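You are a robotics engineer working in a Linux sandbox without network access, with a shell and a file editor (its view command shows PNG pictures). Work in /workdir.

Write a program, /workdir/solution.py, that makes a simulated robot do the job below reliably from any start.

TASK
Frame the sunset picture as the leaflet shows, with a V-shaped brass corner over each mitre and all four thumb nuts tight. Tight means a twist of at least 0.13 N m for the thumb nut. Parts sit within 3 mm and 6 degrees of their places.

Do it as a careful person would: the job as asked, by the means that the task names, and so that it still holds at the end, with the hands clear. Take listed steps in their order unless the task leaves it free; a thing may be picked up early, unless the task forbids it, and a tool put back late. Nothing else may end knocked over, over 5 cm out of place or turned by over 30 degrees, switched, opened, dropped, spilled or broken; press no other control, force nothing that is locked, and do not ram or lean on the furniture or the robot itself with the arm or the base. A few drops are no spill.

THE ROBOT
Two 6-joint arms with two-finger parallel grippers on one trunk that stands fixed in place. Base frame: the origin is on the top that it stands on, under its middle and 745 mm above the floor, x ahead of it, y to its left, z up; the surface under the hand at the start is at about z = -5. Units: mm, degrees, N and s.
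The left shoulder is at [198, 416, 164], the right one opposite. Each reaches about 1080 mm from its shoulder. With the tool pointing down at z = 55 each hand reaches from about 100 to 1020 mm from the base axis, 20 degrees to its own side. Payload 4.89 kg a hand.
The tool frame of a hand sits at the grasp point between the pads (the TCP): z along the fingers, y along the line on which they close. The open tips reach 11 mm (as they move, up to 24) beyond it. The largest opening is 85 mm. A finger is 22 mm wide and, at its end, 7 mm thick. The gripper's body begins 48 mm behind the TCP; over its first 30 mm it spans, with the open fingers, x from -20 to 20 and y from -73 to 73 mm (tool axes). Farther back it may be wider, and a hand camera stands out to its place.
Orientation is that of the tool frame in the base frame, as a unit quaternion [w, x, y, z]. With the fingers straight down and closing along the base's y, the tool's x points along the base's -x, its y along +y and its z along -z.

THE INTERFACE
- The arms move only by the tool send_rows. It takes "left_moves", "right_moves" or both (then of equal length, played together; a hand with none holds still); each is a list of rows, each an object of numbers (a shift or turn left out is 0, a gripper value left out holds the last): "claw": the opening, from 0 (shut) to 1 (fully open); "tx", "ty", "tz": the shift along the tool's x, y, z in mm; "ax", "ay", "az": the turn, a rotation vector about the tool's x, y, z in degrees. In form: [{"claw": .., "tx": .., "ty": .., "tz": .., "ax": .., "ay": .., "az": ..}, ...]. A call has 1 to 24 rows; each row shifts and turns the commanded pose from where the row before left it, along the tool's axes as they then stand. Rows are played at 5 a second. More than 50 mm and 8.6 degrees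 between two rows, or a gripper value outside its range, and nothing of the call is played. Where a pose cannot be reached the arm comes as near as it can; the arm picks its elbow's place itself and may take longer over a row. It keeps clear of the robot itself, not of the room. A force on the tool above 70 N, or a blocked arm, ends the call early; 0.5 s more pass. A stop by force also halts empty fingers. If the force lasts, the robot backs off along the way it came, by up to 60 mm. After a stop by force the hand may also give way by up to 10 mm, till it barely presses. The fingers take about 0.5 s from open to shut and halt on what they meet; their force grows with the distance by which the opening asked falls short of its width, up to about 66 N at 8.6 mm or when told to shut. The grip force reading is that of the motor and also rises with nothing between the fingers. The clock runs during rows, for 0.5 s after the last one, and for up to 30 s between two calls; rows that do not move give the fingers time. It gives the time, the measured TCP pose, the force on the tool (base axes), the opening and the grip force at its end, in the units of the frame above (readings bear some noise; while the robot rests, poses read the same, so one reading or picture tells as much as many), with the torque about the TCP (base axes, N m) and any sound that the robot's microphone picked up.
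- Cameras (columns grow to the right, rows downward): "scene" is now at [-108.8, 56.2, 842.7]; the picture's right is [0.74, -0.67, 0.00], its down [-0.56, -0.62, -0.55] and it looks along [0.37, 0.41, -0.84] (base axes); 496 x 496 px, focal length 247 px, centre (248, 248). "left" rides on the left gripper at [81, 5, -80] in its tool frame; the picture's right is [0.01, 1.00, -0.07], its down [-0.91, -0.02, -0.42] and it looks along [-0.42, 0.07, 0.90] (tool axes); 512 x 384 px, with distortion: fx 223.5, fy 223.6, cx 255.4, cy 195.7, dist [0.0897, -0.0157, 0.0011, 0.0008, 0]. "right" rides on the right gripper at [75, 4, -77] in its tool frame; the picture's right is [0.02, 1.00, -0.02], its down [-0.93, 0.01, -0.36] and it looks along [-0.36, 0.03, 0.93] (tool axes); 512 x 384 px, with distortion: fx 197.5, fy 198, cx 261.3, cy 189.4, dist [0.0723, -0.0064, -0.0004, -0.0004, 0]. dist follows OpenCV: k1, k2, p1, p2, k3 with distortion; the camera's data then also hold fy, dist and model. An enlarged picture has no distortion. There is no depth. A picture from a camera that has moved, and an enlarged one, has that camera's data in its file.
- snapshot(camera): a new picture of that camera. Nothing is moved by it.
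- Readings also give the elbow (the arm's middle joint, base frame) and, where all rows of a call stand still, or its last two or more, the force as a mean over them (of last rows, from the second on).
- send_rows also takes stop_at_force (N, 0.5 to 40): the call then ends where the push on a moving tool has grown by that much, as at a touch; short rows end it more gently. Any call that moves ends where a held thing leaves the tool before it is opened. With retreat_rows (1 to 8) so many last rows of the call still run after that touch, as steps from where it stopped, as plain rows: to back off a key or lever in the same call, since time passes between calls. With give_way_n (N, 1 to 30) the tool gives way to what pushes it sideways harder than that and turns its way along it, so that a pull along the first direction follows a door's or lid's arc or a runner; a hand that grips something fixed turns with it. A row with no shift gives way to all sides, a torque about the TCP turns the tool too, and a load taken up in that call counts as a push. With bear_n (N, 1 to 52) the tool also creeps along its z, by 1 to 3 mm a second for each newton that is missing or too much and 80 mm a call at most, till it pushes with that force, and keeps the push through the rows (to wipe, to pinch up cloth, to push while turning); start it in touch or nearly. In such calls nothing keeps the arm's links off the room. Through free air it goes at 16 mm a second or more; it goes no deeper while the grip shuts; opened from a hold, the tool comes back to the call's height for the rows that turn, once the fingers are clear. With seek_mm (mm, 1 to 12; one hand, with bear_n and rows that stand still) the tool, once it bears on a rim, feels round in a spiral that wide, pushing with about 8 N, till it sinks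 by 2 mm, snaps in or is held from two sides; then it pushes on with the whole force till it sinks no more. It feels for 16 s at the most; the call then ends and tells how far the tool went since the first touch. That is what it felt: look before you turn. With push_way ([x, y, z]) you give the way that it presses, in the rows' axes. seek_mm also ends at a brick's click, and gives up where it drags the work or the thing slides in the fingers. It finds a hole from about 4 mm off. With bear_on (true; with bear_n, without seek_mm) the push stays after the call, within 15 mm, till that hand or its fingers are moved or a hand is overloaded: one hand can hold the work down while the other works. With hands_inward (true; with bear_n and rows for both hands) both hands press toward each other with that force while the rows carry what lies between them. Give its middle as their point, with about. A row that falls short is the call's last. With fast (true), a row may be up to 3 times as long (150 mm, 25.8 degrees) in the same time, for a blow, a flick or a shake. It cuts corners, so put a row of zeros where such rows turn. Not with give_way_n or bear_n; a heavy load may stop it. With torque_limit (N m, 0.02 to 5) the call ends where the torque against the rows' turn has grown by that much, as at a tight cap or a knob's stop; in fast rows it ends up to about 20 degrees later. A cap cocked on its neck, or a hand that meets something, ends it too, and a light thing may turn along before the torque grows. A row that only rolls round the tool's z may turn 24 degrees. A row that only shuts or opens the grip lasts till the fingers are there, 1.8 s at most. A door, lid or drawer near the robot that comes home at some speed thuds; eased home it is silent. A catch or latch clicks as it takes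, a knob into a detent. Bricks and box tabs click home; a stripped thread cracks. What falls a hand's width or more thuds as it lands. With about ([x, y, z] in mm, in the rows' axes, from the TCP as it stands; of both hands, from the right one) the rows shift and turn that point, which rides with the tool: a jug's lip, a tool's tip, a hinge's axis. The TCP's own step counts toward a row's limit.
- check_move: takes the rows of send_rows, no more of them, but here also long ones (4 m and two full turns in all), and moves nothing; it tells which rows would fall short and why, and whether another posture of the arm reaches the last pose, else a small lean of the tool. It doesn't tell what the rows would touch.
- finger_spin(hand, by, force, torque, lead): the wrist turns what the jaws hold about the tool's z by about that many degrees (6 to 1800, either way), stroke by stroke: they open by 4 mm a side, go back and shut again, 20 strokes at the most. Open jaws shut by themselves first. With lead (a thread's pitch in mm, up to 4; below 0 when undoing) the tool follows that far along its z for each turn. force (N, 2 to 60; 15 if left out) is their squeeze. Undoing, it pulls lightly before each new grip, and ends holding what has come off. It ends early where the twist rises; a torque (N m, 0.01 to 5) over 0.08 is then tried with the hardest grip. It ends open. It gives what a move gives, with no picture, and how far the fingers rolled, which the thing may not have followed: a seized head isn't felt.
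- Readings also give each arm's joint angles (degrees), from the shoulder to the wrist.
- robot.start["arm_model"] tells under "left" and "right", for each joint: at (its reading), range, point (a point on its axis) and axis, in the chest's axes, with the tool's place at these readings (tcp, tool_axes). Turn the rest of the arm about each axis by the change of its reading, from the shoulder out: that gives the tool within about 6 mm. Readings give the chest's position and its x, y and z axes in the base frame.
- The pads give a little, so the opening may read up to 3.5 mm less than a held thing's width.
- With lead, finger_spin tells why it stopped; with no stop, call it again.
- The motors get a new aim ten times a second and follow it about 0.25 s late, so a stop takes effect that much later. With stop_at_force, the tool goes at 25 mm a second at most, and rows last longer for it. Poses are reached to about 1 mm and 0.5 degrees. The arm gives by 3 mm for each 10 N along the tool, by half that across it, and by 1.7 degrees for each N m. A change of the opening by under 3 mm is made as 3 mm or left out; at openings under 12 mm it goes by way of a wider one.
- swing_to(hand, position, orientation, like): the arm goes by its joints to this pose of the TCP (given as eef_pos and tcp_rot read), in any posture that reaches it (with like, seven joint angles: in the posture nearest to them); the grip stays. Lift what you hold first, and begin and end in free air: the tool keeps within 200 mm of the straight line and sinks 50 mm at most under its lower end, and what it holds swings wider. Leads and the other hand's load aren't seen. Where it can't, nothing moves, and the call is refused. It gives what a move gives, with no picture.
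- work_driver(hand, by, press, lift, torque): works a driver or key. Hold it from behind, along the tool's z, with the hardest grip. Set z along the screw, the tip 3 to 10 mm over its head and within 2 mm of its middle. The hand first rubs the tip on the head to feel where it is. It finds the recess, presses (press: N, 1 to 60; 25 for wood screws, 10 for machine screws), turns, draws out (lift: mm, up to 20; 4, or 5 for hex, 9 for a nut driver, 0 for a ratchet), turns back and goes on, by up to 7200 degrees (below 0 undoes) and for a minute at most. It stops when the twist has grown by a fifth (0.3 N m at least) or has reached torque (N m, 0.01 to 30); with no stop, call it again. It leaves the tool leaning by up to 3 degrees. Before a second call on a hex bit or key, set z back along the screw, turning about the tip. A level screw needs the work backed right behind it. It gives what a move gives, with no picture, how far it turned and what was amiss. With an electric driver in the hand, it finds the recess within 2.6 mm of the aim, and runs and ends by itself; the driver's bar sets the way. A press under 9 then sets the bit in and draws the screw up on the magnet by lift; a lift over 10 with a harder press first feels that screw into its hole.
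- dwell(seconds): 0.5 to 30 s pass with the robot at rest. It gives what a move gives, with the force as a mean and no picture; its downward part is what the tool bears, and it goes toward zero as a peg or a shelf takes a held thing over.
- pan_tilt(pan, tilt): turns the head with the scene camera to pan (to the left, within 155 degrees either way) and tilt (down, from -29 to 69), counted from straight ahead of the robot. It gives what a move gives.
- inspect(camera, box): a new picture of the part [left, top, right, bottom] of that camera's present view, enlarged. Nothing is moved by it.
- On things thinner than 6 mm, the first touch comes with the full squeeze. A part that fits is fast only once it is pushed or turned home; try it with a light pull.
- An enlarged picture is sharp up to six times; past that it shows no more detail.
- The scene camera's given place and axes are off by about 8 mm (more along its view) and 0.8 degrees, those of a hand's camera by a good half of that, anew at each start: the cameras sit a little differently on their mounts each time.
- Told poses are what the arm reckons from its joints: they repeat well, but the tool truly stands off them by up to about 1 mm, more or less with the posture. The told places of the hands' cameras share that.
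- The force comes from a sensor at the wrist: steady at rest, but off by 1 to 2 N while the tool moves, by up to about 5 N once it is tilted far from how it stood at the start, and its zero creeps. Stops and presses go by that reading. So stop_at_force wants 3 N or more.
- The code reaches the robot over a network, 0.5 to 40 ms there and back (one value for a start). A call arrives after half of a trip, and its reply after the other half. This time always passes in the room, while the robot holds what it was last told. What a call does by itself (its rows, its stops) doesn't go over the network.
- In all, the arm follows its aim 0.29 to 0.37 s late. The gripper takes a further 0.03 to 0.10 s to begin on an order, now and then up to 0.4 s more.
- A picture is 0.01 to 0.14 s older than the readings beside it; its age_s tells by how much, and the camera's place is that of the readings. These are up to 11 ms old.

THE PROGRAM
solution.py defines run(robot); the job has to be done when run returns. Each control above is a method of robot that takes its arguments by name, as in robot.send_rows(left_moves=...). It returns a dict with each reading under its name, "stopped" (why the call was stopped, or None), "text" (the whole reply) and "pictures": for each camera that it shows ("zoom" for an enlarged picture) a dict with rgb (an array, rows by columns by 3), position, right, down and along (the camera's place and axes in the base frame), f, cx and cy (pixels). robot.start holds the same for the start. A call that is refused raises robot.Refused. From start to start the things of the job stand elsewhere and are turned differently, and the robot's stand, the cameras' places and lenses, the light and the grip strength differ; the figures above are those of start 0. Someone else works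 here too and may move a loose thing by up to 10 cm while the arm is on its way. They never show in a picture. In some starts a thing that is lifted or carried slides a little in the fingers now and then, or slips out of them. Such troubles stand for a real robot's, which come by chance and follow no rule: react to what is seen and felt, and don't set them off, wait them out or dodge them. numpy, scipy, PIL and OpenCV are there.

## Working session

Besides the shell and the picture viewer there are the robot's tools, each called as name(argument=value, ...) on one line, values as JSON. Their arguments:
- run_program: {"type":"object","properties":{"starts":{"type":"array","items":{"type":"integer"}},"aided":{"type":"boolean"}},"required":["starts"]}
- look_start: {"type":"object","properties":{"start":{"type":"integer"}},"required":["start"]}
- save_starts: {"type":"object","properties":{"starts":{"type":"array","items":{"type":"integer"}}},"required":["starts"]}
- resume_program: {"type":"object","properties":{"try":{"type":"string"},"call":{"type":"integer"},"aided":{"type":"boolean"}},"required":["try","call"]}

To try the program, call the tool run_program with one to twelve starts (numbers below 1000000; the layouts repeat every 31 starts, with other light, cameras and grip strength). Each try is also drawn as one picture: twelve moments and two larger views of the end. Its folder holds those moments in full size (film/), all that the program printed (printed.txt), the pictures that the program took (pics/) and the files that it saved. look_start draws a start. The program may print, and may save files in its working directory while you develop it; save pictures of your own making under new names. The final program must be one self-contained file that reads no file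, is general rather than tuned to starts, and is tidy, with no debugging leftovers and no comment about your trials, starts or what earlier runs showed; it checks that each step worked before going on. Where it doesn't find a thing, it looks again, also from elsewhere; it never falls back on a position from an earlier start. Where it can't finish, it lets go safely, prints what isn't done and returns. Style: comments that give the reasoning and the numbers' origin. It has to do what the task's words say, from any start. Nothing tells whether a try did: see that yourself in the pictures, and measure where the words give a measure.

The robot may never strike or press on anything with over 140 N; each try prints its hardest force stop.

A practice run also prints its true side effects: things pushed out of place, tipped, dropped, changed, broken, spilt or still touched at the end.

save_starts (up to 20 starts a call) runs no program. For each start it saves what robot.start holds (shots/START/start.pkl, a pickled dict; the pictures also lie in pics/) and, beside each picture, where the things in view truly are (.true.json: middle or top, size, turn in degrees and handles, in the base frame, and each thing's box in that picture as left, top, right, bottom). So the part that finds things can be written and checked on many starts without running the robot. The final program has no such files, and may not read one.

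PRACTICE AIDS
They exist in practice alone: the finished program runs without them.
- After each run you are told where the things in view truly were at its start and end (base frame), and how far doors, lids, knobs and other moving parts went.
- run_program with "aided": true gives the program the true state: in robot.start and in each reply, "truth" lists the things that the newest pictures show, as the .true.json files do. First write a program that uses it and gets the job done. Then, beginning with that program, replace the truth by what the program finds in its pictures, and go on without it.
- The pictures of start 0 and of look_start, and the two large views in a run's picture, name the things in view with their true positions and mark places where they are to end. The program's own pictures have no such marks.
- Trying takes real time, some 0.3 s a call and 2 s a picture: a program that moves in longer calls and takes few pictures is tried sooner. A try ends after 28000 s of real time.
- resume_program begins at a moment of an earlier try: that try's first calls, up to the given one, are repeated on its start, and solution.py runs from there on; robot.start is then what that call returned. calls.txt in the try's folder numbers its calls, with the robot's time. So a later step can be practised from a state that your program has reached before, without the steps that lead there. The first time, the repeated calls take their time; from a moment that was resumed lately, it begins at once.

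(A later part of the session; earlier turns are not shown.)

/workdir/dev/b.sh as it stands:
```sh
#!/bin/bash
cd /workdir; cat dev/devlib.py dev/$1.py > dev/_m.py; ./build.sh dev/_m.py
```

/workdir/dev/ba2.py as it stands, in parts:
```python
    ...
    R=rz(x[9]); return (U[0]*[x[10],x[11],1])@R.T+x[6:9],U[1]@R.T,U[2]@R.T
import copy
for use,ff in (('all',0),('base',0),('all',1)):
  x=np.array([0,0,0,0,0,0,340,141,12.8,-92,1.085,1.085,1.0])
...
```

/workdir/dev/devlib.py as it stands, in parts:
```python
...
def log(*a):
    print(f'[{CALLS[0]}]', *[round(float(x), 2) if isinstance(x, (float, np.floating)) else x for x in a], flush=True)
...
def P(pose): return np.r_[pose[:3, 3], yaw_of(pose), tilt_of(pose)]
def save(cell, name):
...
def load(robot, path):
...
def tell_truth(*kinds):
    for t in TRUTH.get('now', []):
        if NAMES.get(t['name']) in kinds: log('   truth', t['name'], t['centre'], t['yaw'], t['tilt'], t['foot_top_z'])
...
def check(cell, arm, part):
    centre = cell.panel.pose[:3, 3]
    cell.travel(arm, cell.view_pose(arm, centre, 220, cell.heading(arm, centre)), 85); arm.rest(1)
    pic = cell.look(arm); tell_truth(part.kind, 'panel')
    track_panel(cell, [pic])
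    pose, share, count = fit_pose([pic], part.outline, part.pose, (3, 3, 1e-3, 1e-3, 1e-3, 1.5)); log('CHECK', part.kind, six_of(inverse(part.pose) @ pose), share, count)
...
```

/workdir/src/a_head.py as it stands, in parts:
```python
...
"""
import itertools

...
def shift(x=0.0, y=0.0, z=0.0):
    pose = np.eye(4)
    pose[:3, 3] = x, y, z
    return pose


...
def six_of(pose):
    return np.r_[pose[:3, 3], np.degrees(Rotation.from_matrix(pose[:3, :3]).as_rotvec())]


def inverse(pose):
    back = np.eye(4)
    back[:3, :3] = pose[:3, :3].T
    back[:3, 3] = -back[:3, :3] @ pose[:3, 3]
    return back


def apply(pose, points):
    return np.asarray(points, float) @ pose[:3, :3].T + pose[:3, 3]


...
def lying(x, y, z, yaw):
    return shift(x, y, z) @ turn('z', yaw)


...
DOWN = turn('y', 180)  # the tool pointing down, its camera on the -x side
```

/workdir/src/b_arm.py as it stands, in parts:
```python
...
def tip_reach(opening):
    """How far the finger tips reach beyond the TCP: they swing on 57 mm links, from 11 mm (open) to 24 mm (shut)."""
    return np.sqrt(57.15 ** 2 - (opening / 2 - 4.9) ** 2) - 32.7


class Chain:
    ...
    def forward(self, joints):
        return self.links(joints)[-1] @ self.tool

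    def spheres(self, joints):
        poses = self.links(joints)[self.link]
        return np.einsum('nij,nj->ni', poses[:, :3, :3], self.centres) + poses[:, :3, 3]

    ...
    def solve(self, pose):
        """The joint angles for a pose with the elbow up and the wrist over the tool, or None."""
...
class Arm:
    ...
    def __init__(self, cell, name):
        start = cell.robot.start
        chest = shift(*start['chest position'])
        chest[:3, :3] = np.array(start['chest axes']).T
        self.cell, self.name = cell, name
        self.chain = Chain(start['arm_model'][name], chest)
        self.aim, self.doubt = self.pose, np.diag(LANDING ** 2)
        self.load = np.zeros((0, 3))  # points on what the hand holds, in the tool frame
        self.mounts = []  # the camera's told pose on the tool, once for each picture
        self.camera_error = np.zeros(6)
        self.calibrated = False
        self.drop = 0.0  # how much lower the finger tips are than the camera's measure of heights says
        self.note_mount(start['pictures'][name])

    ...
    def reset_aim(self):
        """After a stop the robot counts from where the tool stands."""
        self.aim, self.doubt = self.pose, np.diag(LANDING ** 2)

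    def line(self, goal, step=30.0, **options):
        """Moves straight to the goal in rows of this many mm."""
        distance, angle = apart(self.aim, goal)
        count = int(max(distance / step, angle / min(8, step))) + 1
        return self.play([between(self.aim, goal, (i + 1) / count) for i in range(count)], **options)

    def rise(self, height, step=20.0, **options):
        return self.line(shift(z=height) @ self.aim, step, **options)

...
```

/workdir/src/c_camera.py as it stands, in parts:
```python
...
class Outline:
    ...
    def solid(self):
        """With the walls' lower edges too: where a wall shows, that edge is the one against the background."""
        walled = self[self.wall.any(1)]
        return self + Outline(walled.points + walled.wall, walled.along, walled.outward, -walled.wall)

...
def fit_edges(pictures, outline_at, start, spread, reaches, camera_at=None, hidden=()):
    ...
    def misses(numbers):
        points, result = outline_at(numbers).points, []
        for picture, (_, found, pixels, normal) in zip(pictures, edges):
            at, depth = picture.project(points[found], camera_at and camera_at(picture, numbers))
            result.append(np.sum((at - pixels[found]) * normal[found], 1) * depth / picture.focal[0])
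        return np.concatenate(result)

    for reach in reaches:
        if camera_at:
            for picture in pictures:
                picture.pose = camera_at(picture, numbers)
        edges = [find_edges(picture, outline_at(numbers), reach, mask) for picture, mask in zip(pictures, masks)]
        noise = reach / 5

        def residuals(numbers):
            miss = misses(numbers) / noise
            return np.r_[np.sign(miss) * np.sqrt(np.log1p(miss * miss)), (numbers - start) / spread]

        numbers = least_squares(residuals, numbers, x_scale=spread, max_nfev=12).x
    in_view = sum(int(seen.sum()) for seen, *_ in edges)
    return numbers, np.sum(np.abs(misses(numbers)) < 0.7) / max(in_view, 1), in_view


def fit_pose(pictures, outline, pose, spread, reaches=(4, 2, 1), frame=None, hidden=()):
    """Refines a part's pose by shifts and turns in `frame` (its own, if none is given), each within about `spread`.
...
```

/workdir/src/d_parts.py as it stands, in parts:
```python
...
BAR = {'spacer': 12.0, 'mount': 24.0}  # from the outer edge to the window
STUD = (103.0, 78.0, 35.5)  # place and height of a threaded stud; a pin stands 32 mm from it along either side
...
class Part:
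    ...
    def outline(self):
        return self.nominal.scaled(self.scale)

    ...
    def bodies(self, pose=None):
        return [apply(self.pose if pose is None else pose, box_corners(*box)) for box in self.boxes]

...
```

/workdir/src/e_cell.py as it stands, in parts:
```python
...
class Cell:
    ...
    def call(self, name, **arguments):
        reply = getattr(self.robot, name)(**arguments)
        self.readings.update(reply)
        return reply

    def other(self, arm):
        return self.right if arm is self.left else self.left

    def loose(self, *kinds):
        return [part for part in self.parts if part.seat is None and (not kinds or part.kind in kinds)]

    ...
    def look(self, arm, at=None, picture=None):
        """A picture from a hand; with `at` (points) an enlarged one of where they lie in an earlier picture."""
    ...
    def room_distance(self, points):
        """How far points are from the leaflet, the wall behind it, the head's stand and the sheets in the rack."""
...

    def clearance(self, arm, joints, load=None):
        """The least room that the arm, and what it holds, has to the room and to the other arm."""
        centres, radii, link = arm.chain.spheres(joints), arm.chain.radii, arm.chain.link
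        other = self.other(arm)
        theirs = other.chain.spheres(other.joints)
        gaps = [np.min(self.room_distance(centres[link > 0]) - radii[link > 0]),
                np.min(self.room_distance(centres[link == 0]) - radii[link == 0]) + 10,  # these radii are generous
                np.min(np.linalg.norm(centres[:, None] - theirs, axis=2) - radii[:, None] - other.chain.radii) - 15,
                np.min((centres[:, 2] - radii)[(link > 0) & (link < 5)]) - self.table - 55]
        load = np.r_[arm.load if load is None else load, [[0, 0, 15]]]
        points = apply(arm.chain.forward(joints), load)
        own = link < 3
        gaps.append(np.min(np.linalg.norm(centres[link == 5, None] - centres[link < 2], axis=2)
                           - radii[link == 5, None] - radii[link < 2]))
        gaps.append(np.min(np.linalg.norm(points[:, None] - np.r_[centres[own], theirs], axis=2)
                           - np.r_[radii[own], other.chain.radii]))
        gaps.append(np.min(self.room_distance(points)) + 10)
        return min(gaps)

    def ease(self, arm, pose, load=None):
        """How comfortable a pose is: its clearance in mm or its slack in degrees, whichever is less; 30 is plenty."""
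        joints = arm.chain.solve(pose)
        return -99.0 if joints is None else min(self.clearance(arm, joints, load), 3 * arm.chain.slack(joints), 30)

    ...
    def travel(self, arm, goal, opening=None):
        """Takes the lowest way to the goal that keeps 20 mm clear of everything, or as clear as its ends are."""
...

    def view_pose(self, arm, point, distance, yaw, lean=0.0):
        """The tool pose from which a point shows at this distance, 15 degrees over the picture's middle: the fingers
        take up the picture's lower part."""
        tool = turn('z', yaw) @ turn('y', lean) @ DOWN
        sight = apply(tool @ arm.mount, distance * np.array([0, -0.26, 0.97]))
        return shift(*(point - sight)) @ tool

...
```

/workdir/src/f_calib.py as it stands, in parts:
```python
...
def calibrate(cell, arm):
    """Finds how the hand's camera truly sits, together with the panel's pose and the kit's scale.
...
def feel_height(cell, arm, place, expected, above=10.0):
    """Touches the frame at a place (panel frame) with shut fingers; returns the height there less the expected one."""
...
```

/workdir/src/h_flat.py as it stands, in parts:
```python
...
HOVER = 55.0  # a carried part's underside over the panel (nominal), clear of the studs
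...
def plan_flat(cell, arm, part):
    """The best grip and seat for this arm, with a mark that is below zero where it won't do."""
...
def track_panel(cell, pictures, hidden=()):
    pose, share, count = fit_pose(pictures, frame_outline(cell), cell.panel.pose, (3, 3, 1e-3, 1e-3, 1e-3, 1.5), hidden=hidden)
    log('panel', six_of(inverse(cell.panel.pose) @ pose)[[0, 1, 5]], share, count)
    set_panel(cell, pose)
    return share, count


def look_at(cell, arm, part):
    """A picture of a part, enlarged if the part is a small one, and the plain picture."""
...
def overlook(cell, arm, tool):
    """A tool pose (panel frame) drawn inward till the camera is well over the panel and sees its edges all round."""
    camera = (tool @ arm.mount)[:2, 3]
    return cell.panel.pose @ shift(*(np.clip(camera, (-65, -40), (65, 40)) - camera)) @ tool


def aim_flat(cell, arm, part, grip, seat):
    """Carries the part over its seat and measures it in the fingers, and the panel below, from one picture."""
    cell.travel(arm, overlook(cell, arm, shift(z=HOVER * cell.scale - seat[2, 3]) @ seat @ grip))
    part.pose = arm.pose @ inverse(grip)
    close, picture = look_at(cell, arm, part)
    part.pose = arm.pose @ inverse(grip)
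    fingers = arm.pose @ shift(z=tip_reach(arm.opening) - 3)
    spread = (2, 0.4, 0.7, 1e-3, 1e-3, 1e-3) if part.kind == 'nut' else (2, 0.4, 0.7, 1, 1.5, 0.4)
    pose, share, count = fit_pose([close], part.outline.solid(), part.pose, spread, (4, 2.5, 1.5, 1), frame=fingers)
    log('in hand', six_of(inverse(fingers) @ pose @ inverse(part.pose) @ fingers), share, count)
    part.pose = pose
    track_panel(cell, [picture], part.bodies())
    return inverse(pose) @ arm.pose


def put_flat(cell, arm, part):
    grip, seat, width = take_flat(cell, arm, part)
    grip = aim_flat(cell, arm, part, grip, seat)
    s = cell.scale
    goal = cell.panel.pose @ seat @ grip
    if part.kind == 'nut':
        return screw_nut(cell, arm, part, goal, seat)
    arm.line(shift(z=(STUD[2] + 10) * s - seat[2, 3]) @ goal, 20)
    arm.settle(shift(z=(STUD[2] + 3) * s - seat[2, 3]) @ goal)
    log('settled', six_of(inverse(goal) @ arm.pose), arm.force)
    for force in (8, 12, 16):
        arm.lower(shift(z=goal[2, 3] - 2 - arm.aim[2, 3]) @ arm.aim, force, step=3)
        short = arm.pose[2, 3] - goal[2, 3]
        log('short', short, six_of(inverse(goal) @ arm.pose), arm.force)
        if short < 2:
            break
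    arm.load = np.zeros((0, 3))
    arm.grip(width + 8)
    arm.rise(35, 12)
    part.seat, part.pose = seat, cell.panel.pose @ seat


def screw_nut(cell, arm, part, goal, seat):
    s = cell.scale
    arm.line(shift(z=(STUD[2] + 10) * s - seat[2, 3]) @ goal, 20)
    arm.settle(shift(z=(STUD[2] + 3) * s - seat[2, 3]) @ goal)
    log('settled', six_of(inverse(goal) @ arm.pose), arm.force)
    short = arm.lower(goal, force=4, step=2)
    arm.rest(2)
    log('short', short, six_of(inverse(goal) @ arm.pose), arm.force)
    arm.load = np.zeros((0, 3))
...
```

View /workdir/dev/m.png

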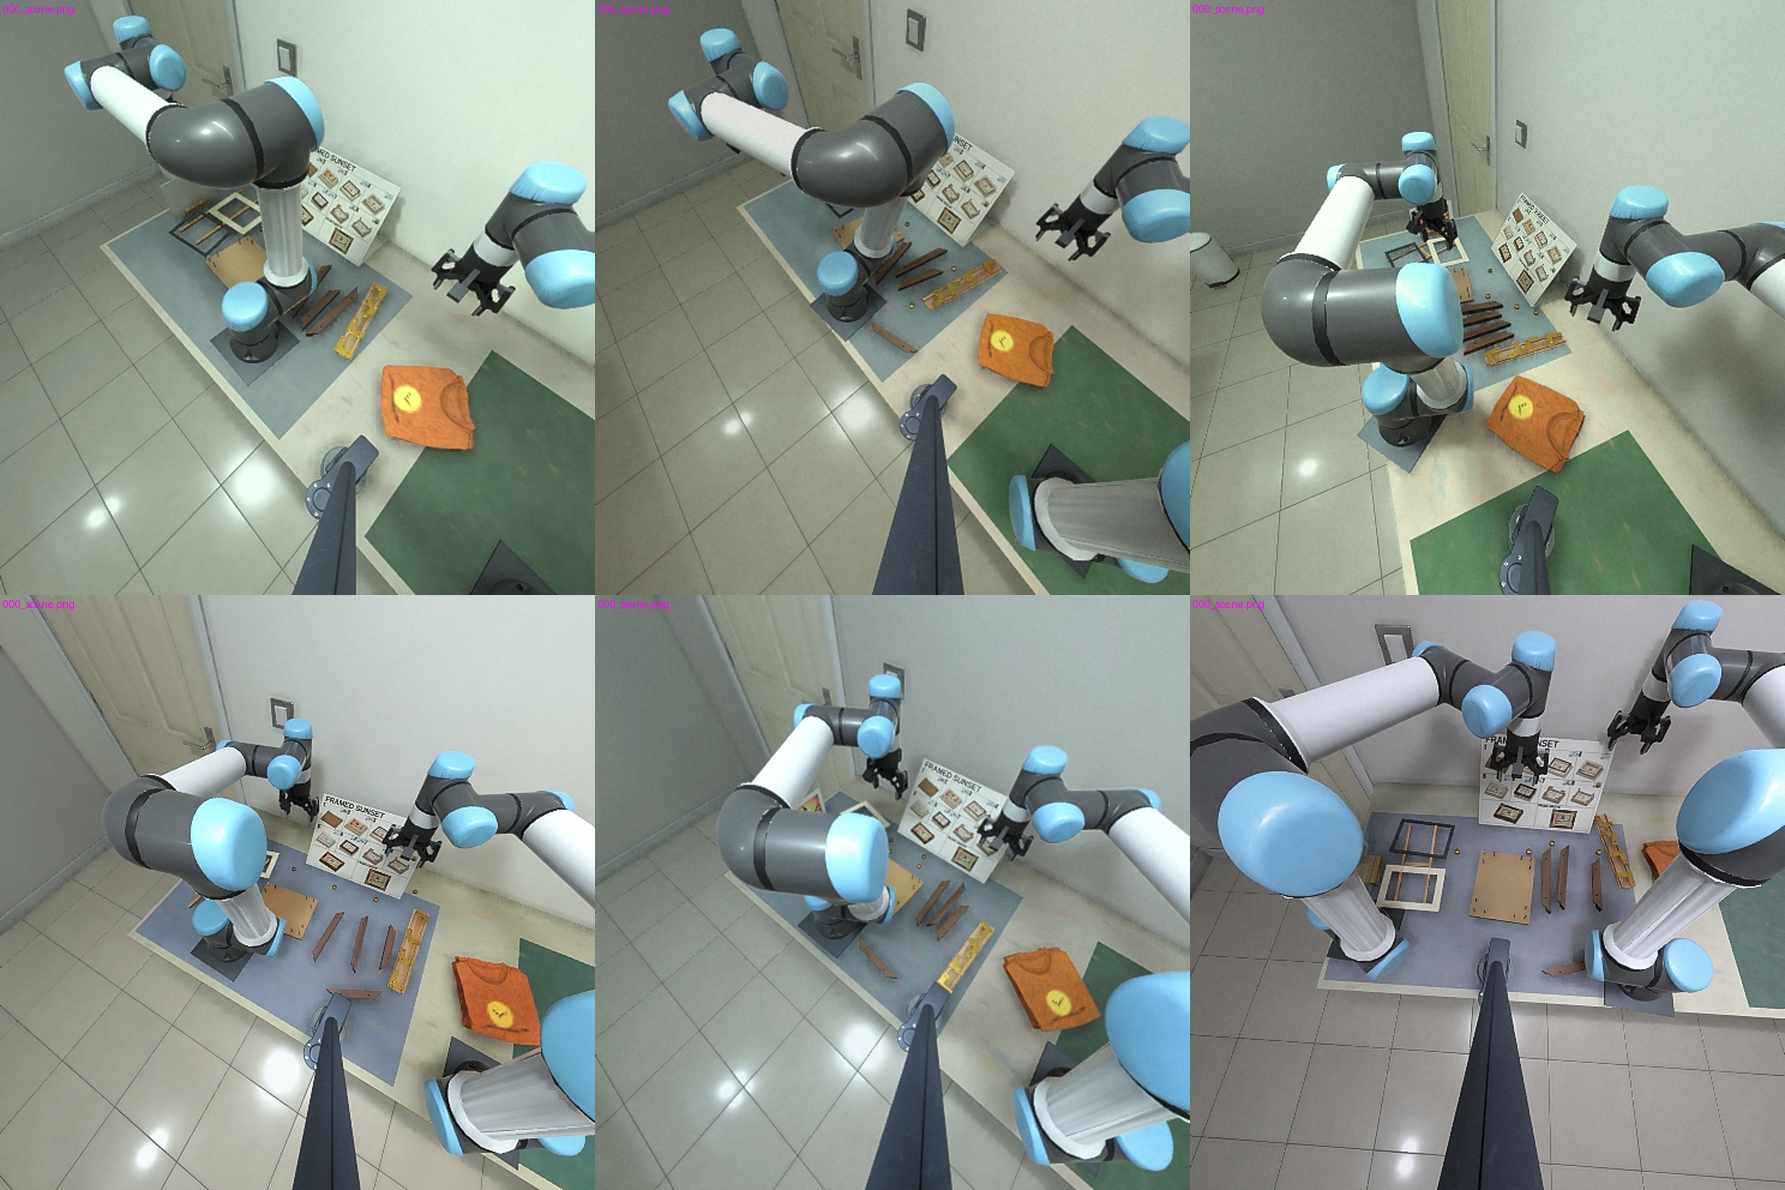

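View /workdir/dev/m2.png

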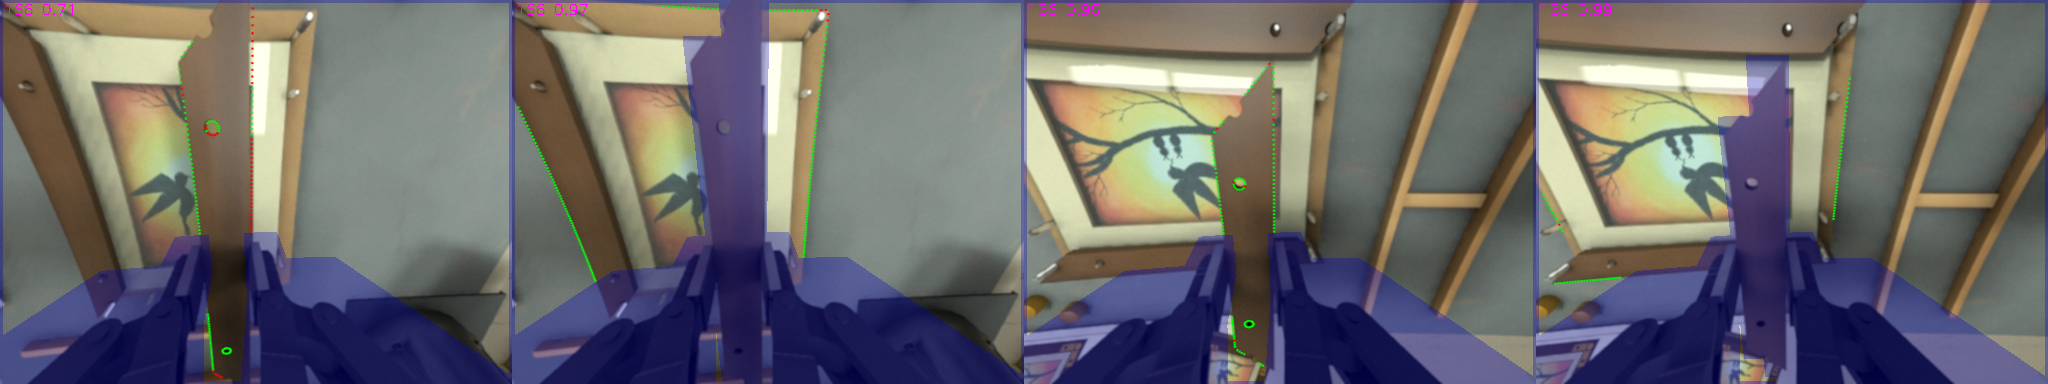

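```bash
cd /workdir && python3 - <<'E'
p='/workdir/src/c_camera.py'; t=open(p).read()
t=t.replace("""        noise = reach / 5

        def residuals(numbers):
            miss = misses(numbers) / noise
            return np.r_[np.sign(miss) * np.sqrt(np.log1p(miss * miss)), (numbers - start) / spread]
""","""        # Neighbouring points err together, so a picture counts as 25 measurements however many points it has.
        weight = min(1, 25 * len(pictures) / (1 + sum(found.sum() for _, found, *_ in edges)))

        def residuals(numbers):
            miss = misses(numbers) * 5 / reach
            return np.r_[np.sign(miss) * np.sqrt(weight * np.log1p(miss * miss)), (numbers - start) / spread]
""")
open(p,'w').write(t)
p='/workdir/src/e_cell.py'; t=open(p).read()
t=t.replace('''    def clearance(self, arm, joints, load=None):
        """The least room that the arm, and what it holds, has to the room and to the other arm."""''','''    def clearance(self, arm, joints, load=None, parked=False):
        """The least room that the arm, and what it holds, has to the room and to the other arm (once it is parked)."""''')
t=t.replace("theirs = other.chain.spheres(other.joints)","theirs = other.chain.spheres(other.parking if parked else other.joints)")
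t=t.replace("min(self.clearance(arm, joints, load), 3","min(self.clearance(arm, joints, load, True), 3")
t=t.replace('''    def view_pose(''','''    def choose_parking(self):
        """Each arm waits drawn in and high up, turned away from the other as far as the wall lets it."""
        for arm, side in ((self.left, 1), (self.right, -1)):
            poses = [lying(*arm.chain.base[:2], 430, side * azimuth) @ shift(x=330) @ DOWN for azimuth in range(30, -75, -15)]
            postures = [arm.chain.solve(pose) for pose in poses]
            arm.parking = max(postures, key=lambda joints: min(80, np.min(self.room_distance(arm.chain.spheres(joints)) - arm.chain.radii)))

    def park(self, arm):
        if np.abs(arm.joints - arm.parking).max() > 3:
            self.travel(arm, arm.chain.forward(arm.parking), opening=85)

    def view_pose(''')
open(p,'w').write(t)
p='/workdir/src/b_arm.py'; t=open(p).read()
t=t.replace("        self.load = np","        self.parking = self.joints\n        self.load = np")
open(p,'w').write(t)
p='/workdir/src/h_flat.py'; t=open(p).read()
i=t.index("def aim_flat("); j=t.index("def put_flat(")
t=t[:i]+'''def from_tool(arm, picture):
    """The picture with its camera placed in the tool's frame, in which a held part stands still."""
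    picture, back = copy.copy(picture), inverse(arm.pose)
    picture.pose, picture.hidden = back @ picture.pose, [apply(back, body) for body in picture.hidden]
    return picture


def aim_flat(cell, arm, part, grip, seat):
    """Carries the part over its seat, measuring the panel on the way, and the part in the fingers."""
    hover = shift(z=HOVER * cell.scale - seat[2, 3]) @ seat @ grip
    cell.travel(arm, overlook(cell, arm, hover))
    part.pose = arm.pose @ inverse(grip)
    close, picture = look_at(cell, arm, part)
    track_panel(cell, [picture], part.bodies())
    pictures = [from_tool(arm, close)]
    arm.line(cell.panel.pose @ shift(z=-10) @ hover, 20)
    part.pose = arm.pose @ inverse(grip)
    pictures.append(from_tool(arm, look_at(cell, arm, part)[0]))
    fingers = shift(z=tip_reach(arm.opening) - 3)
    roll = 1.0 if part.kind in BAR else 0.1
    spread = (0.5, 0.3, 0.2, 1e-3, 1e-3, 1e-3) if part.kind == 'nut' else (0.5, 0.3, 0.2, roll, 0.15, 0.15)
    pose, share, count = fit_pose(pictures, part.outline.solid(), inverse(grip), spread, (2.5, 1.5, 1), frame=fingers)
    log('in hand', six_of(inverse(fingers) @ pose @ grip @ fingers), share, count)
    return inverse(pose)


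'''+t[j:]
t=t.replace("""    arm.line(shift(z=(STUD[2] + 10) * s - seat[2, 3]) @ goal, 20)
""","")
t=t.replace("""    arm.load = np.zeros((0, 3))
    part.seat, part.pose = seat, cell.panel.pose @ seat
""","""    arm.load = np.zeros((0, 3))
    part.seat, part.pose = seat, cell.panel.pose @ seat
    save(cell, 'nut_on')
    for by in (360, 720, 1800, 1800):
        reply = cell.call('finger_spin', hand=arm.name, by=by, force=15, torque=0.2, lead=0.8)
        log(by, six_of(inverse(goal) @ arm.pose), {k: v for k, v in reply.items() if k not in ('text', 'truth', 'pictures') and not k.startswith(('right', 'chest', 'head'))})
        log(reply['text'][:300])
        cell.look(arm)
        tell_truth('nut')
        if reply['stopped']:
            break
    arm.reset_aim()
    arm.rise(40)
""")
open(p,'w').write(t)
p='/workdir/src/a_head.py'; t=open(p).read()
t=t.replace("import itertools","import copy\nimport itertools")
open(p,'w').write(t)
E
cat > dev/m2.py <<'E'
@guarded
def run(robot):
    cell=load(robot,'/workdir/runs/017_start27/state_1.pkl')
    cell.choose_parking(); log(cell.left.parking, cell.right.parking)
    part=cell.loose('short rail')[0]
    log(plan_flat(cell,cell.left,part)[0],plan_flat(cell,cell.right,part)[0])
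    cell.park(cell.left); arm=cell.right
    calibrate(cell,arm); log(P(cell.panel.pose))
    log('pane height',feel_height(cell,arm,(0,0),14*cell.scale))
    cell.part=part; put_flat(cell,arm,part); check(cell,arm,part); save(cell,'rails')
    cell.park(arm); arm=cell.left
    for i,kind in enumerate(('corner','corner','corner','corner')):
        part=cell.loose(kind)[0]; cell.part=part
        put_flat(cell,arm,part)
        check(cell,arm,part)
        cell.part=None
        save(cell,f'{i}')
E
dev/b.sh m2; python3 - <<'E'
exec(open('/workdir/dev/off.py').read())
class R: start={}
cell=load(R,'/workdir/runs/017_start27/state_1.pkl'); cell.choose_parking(); print(cell.left.parking,cell.right.parking)
part=cell.loose('short rail')[0]
print(plan_flat(cell,cell.left,part)[0],plan_flat(cell,cell.right,part)[0])
E
```

```text
1292 solution.py
[-53.96 -23.85  96.15  72.3   90.   -23.96] [-53.96 -23.86  96.15  72.29  90.   -23.96]
3.7899363407510878 6.620517321914347
```

```bash
cd /workdir; ls; ls src dev runs; wc -l src/*
```

```text
__pycache__
build.sh
dev
pics
runs
shots
solution.py
src
start0
dev:
_m.py
b.sh
ba.py
ba2.py
devlib.py
fits.py
geo.py
geo2.py
lib0.py
m.png
m1.png
m1.py
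m2.png
m2.py
m3.png
m3.py
mont.py
off.py
probe1.py
show.py
tab.py
tab.txt
v0.py
x27.npy

runs:
002_start1
004_start1
005_start1
006_start1
007_start27
008_start27
009_start27
010_start27
011_start27
012_start27
013_start27
014_start27
015_start27
016_start27
017_start27

src:
a_head.py
b_arm.py
c_camera.py
d_parts.py
e_cell.py
f_calib.py
g_sheets.py
h_flat.py
   93 src/a_head.py
  225 src/b_arm.py
  202 src/c_camera.py
  100 src/d_parts.py
  174 src/e_cell.py
   75 src/f_calib.py
  113 src/g_sheets.py
  191 src/h_flat.py
 1173 total
```

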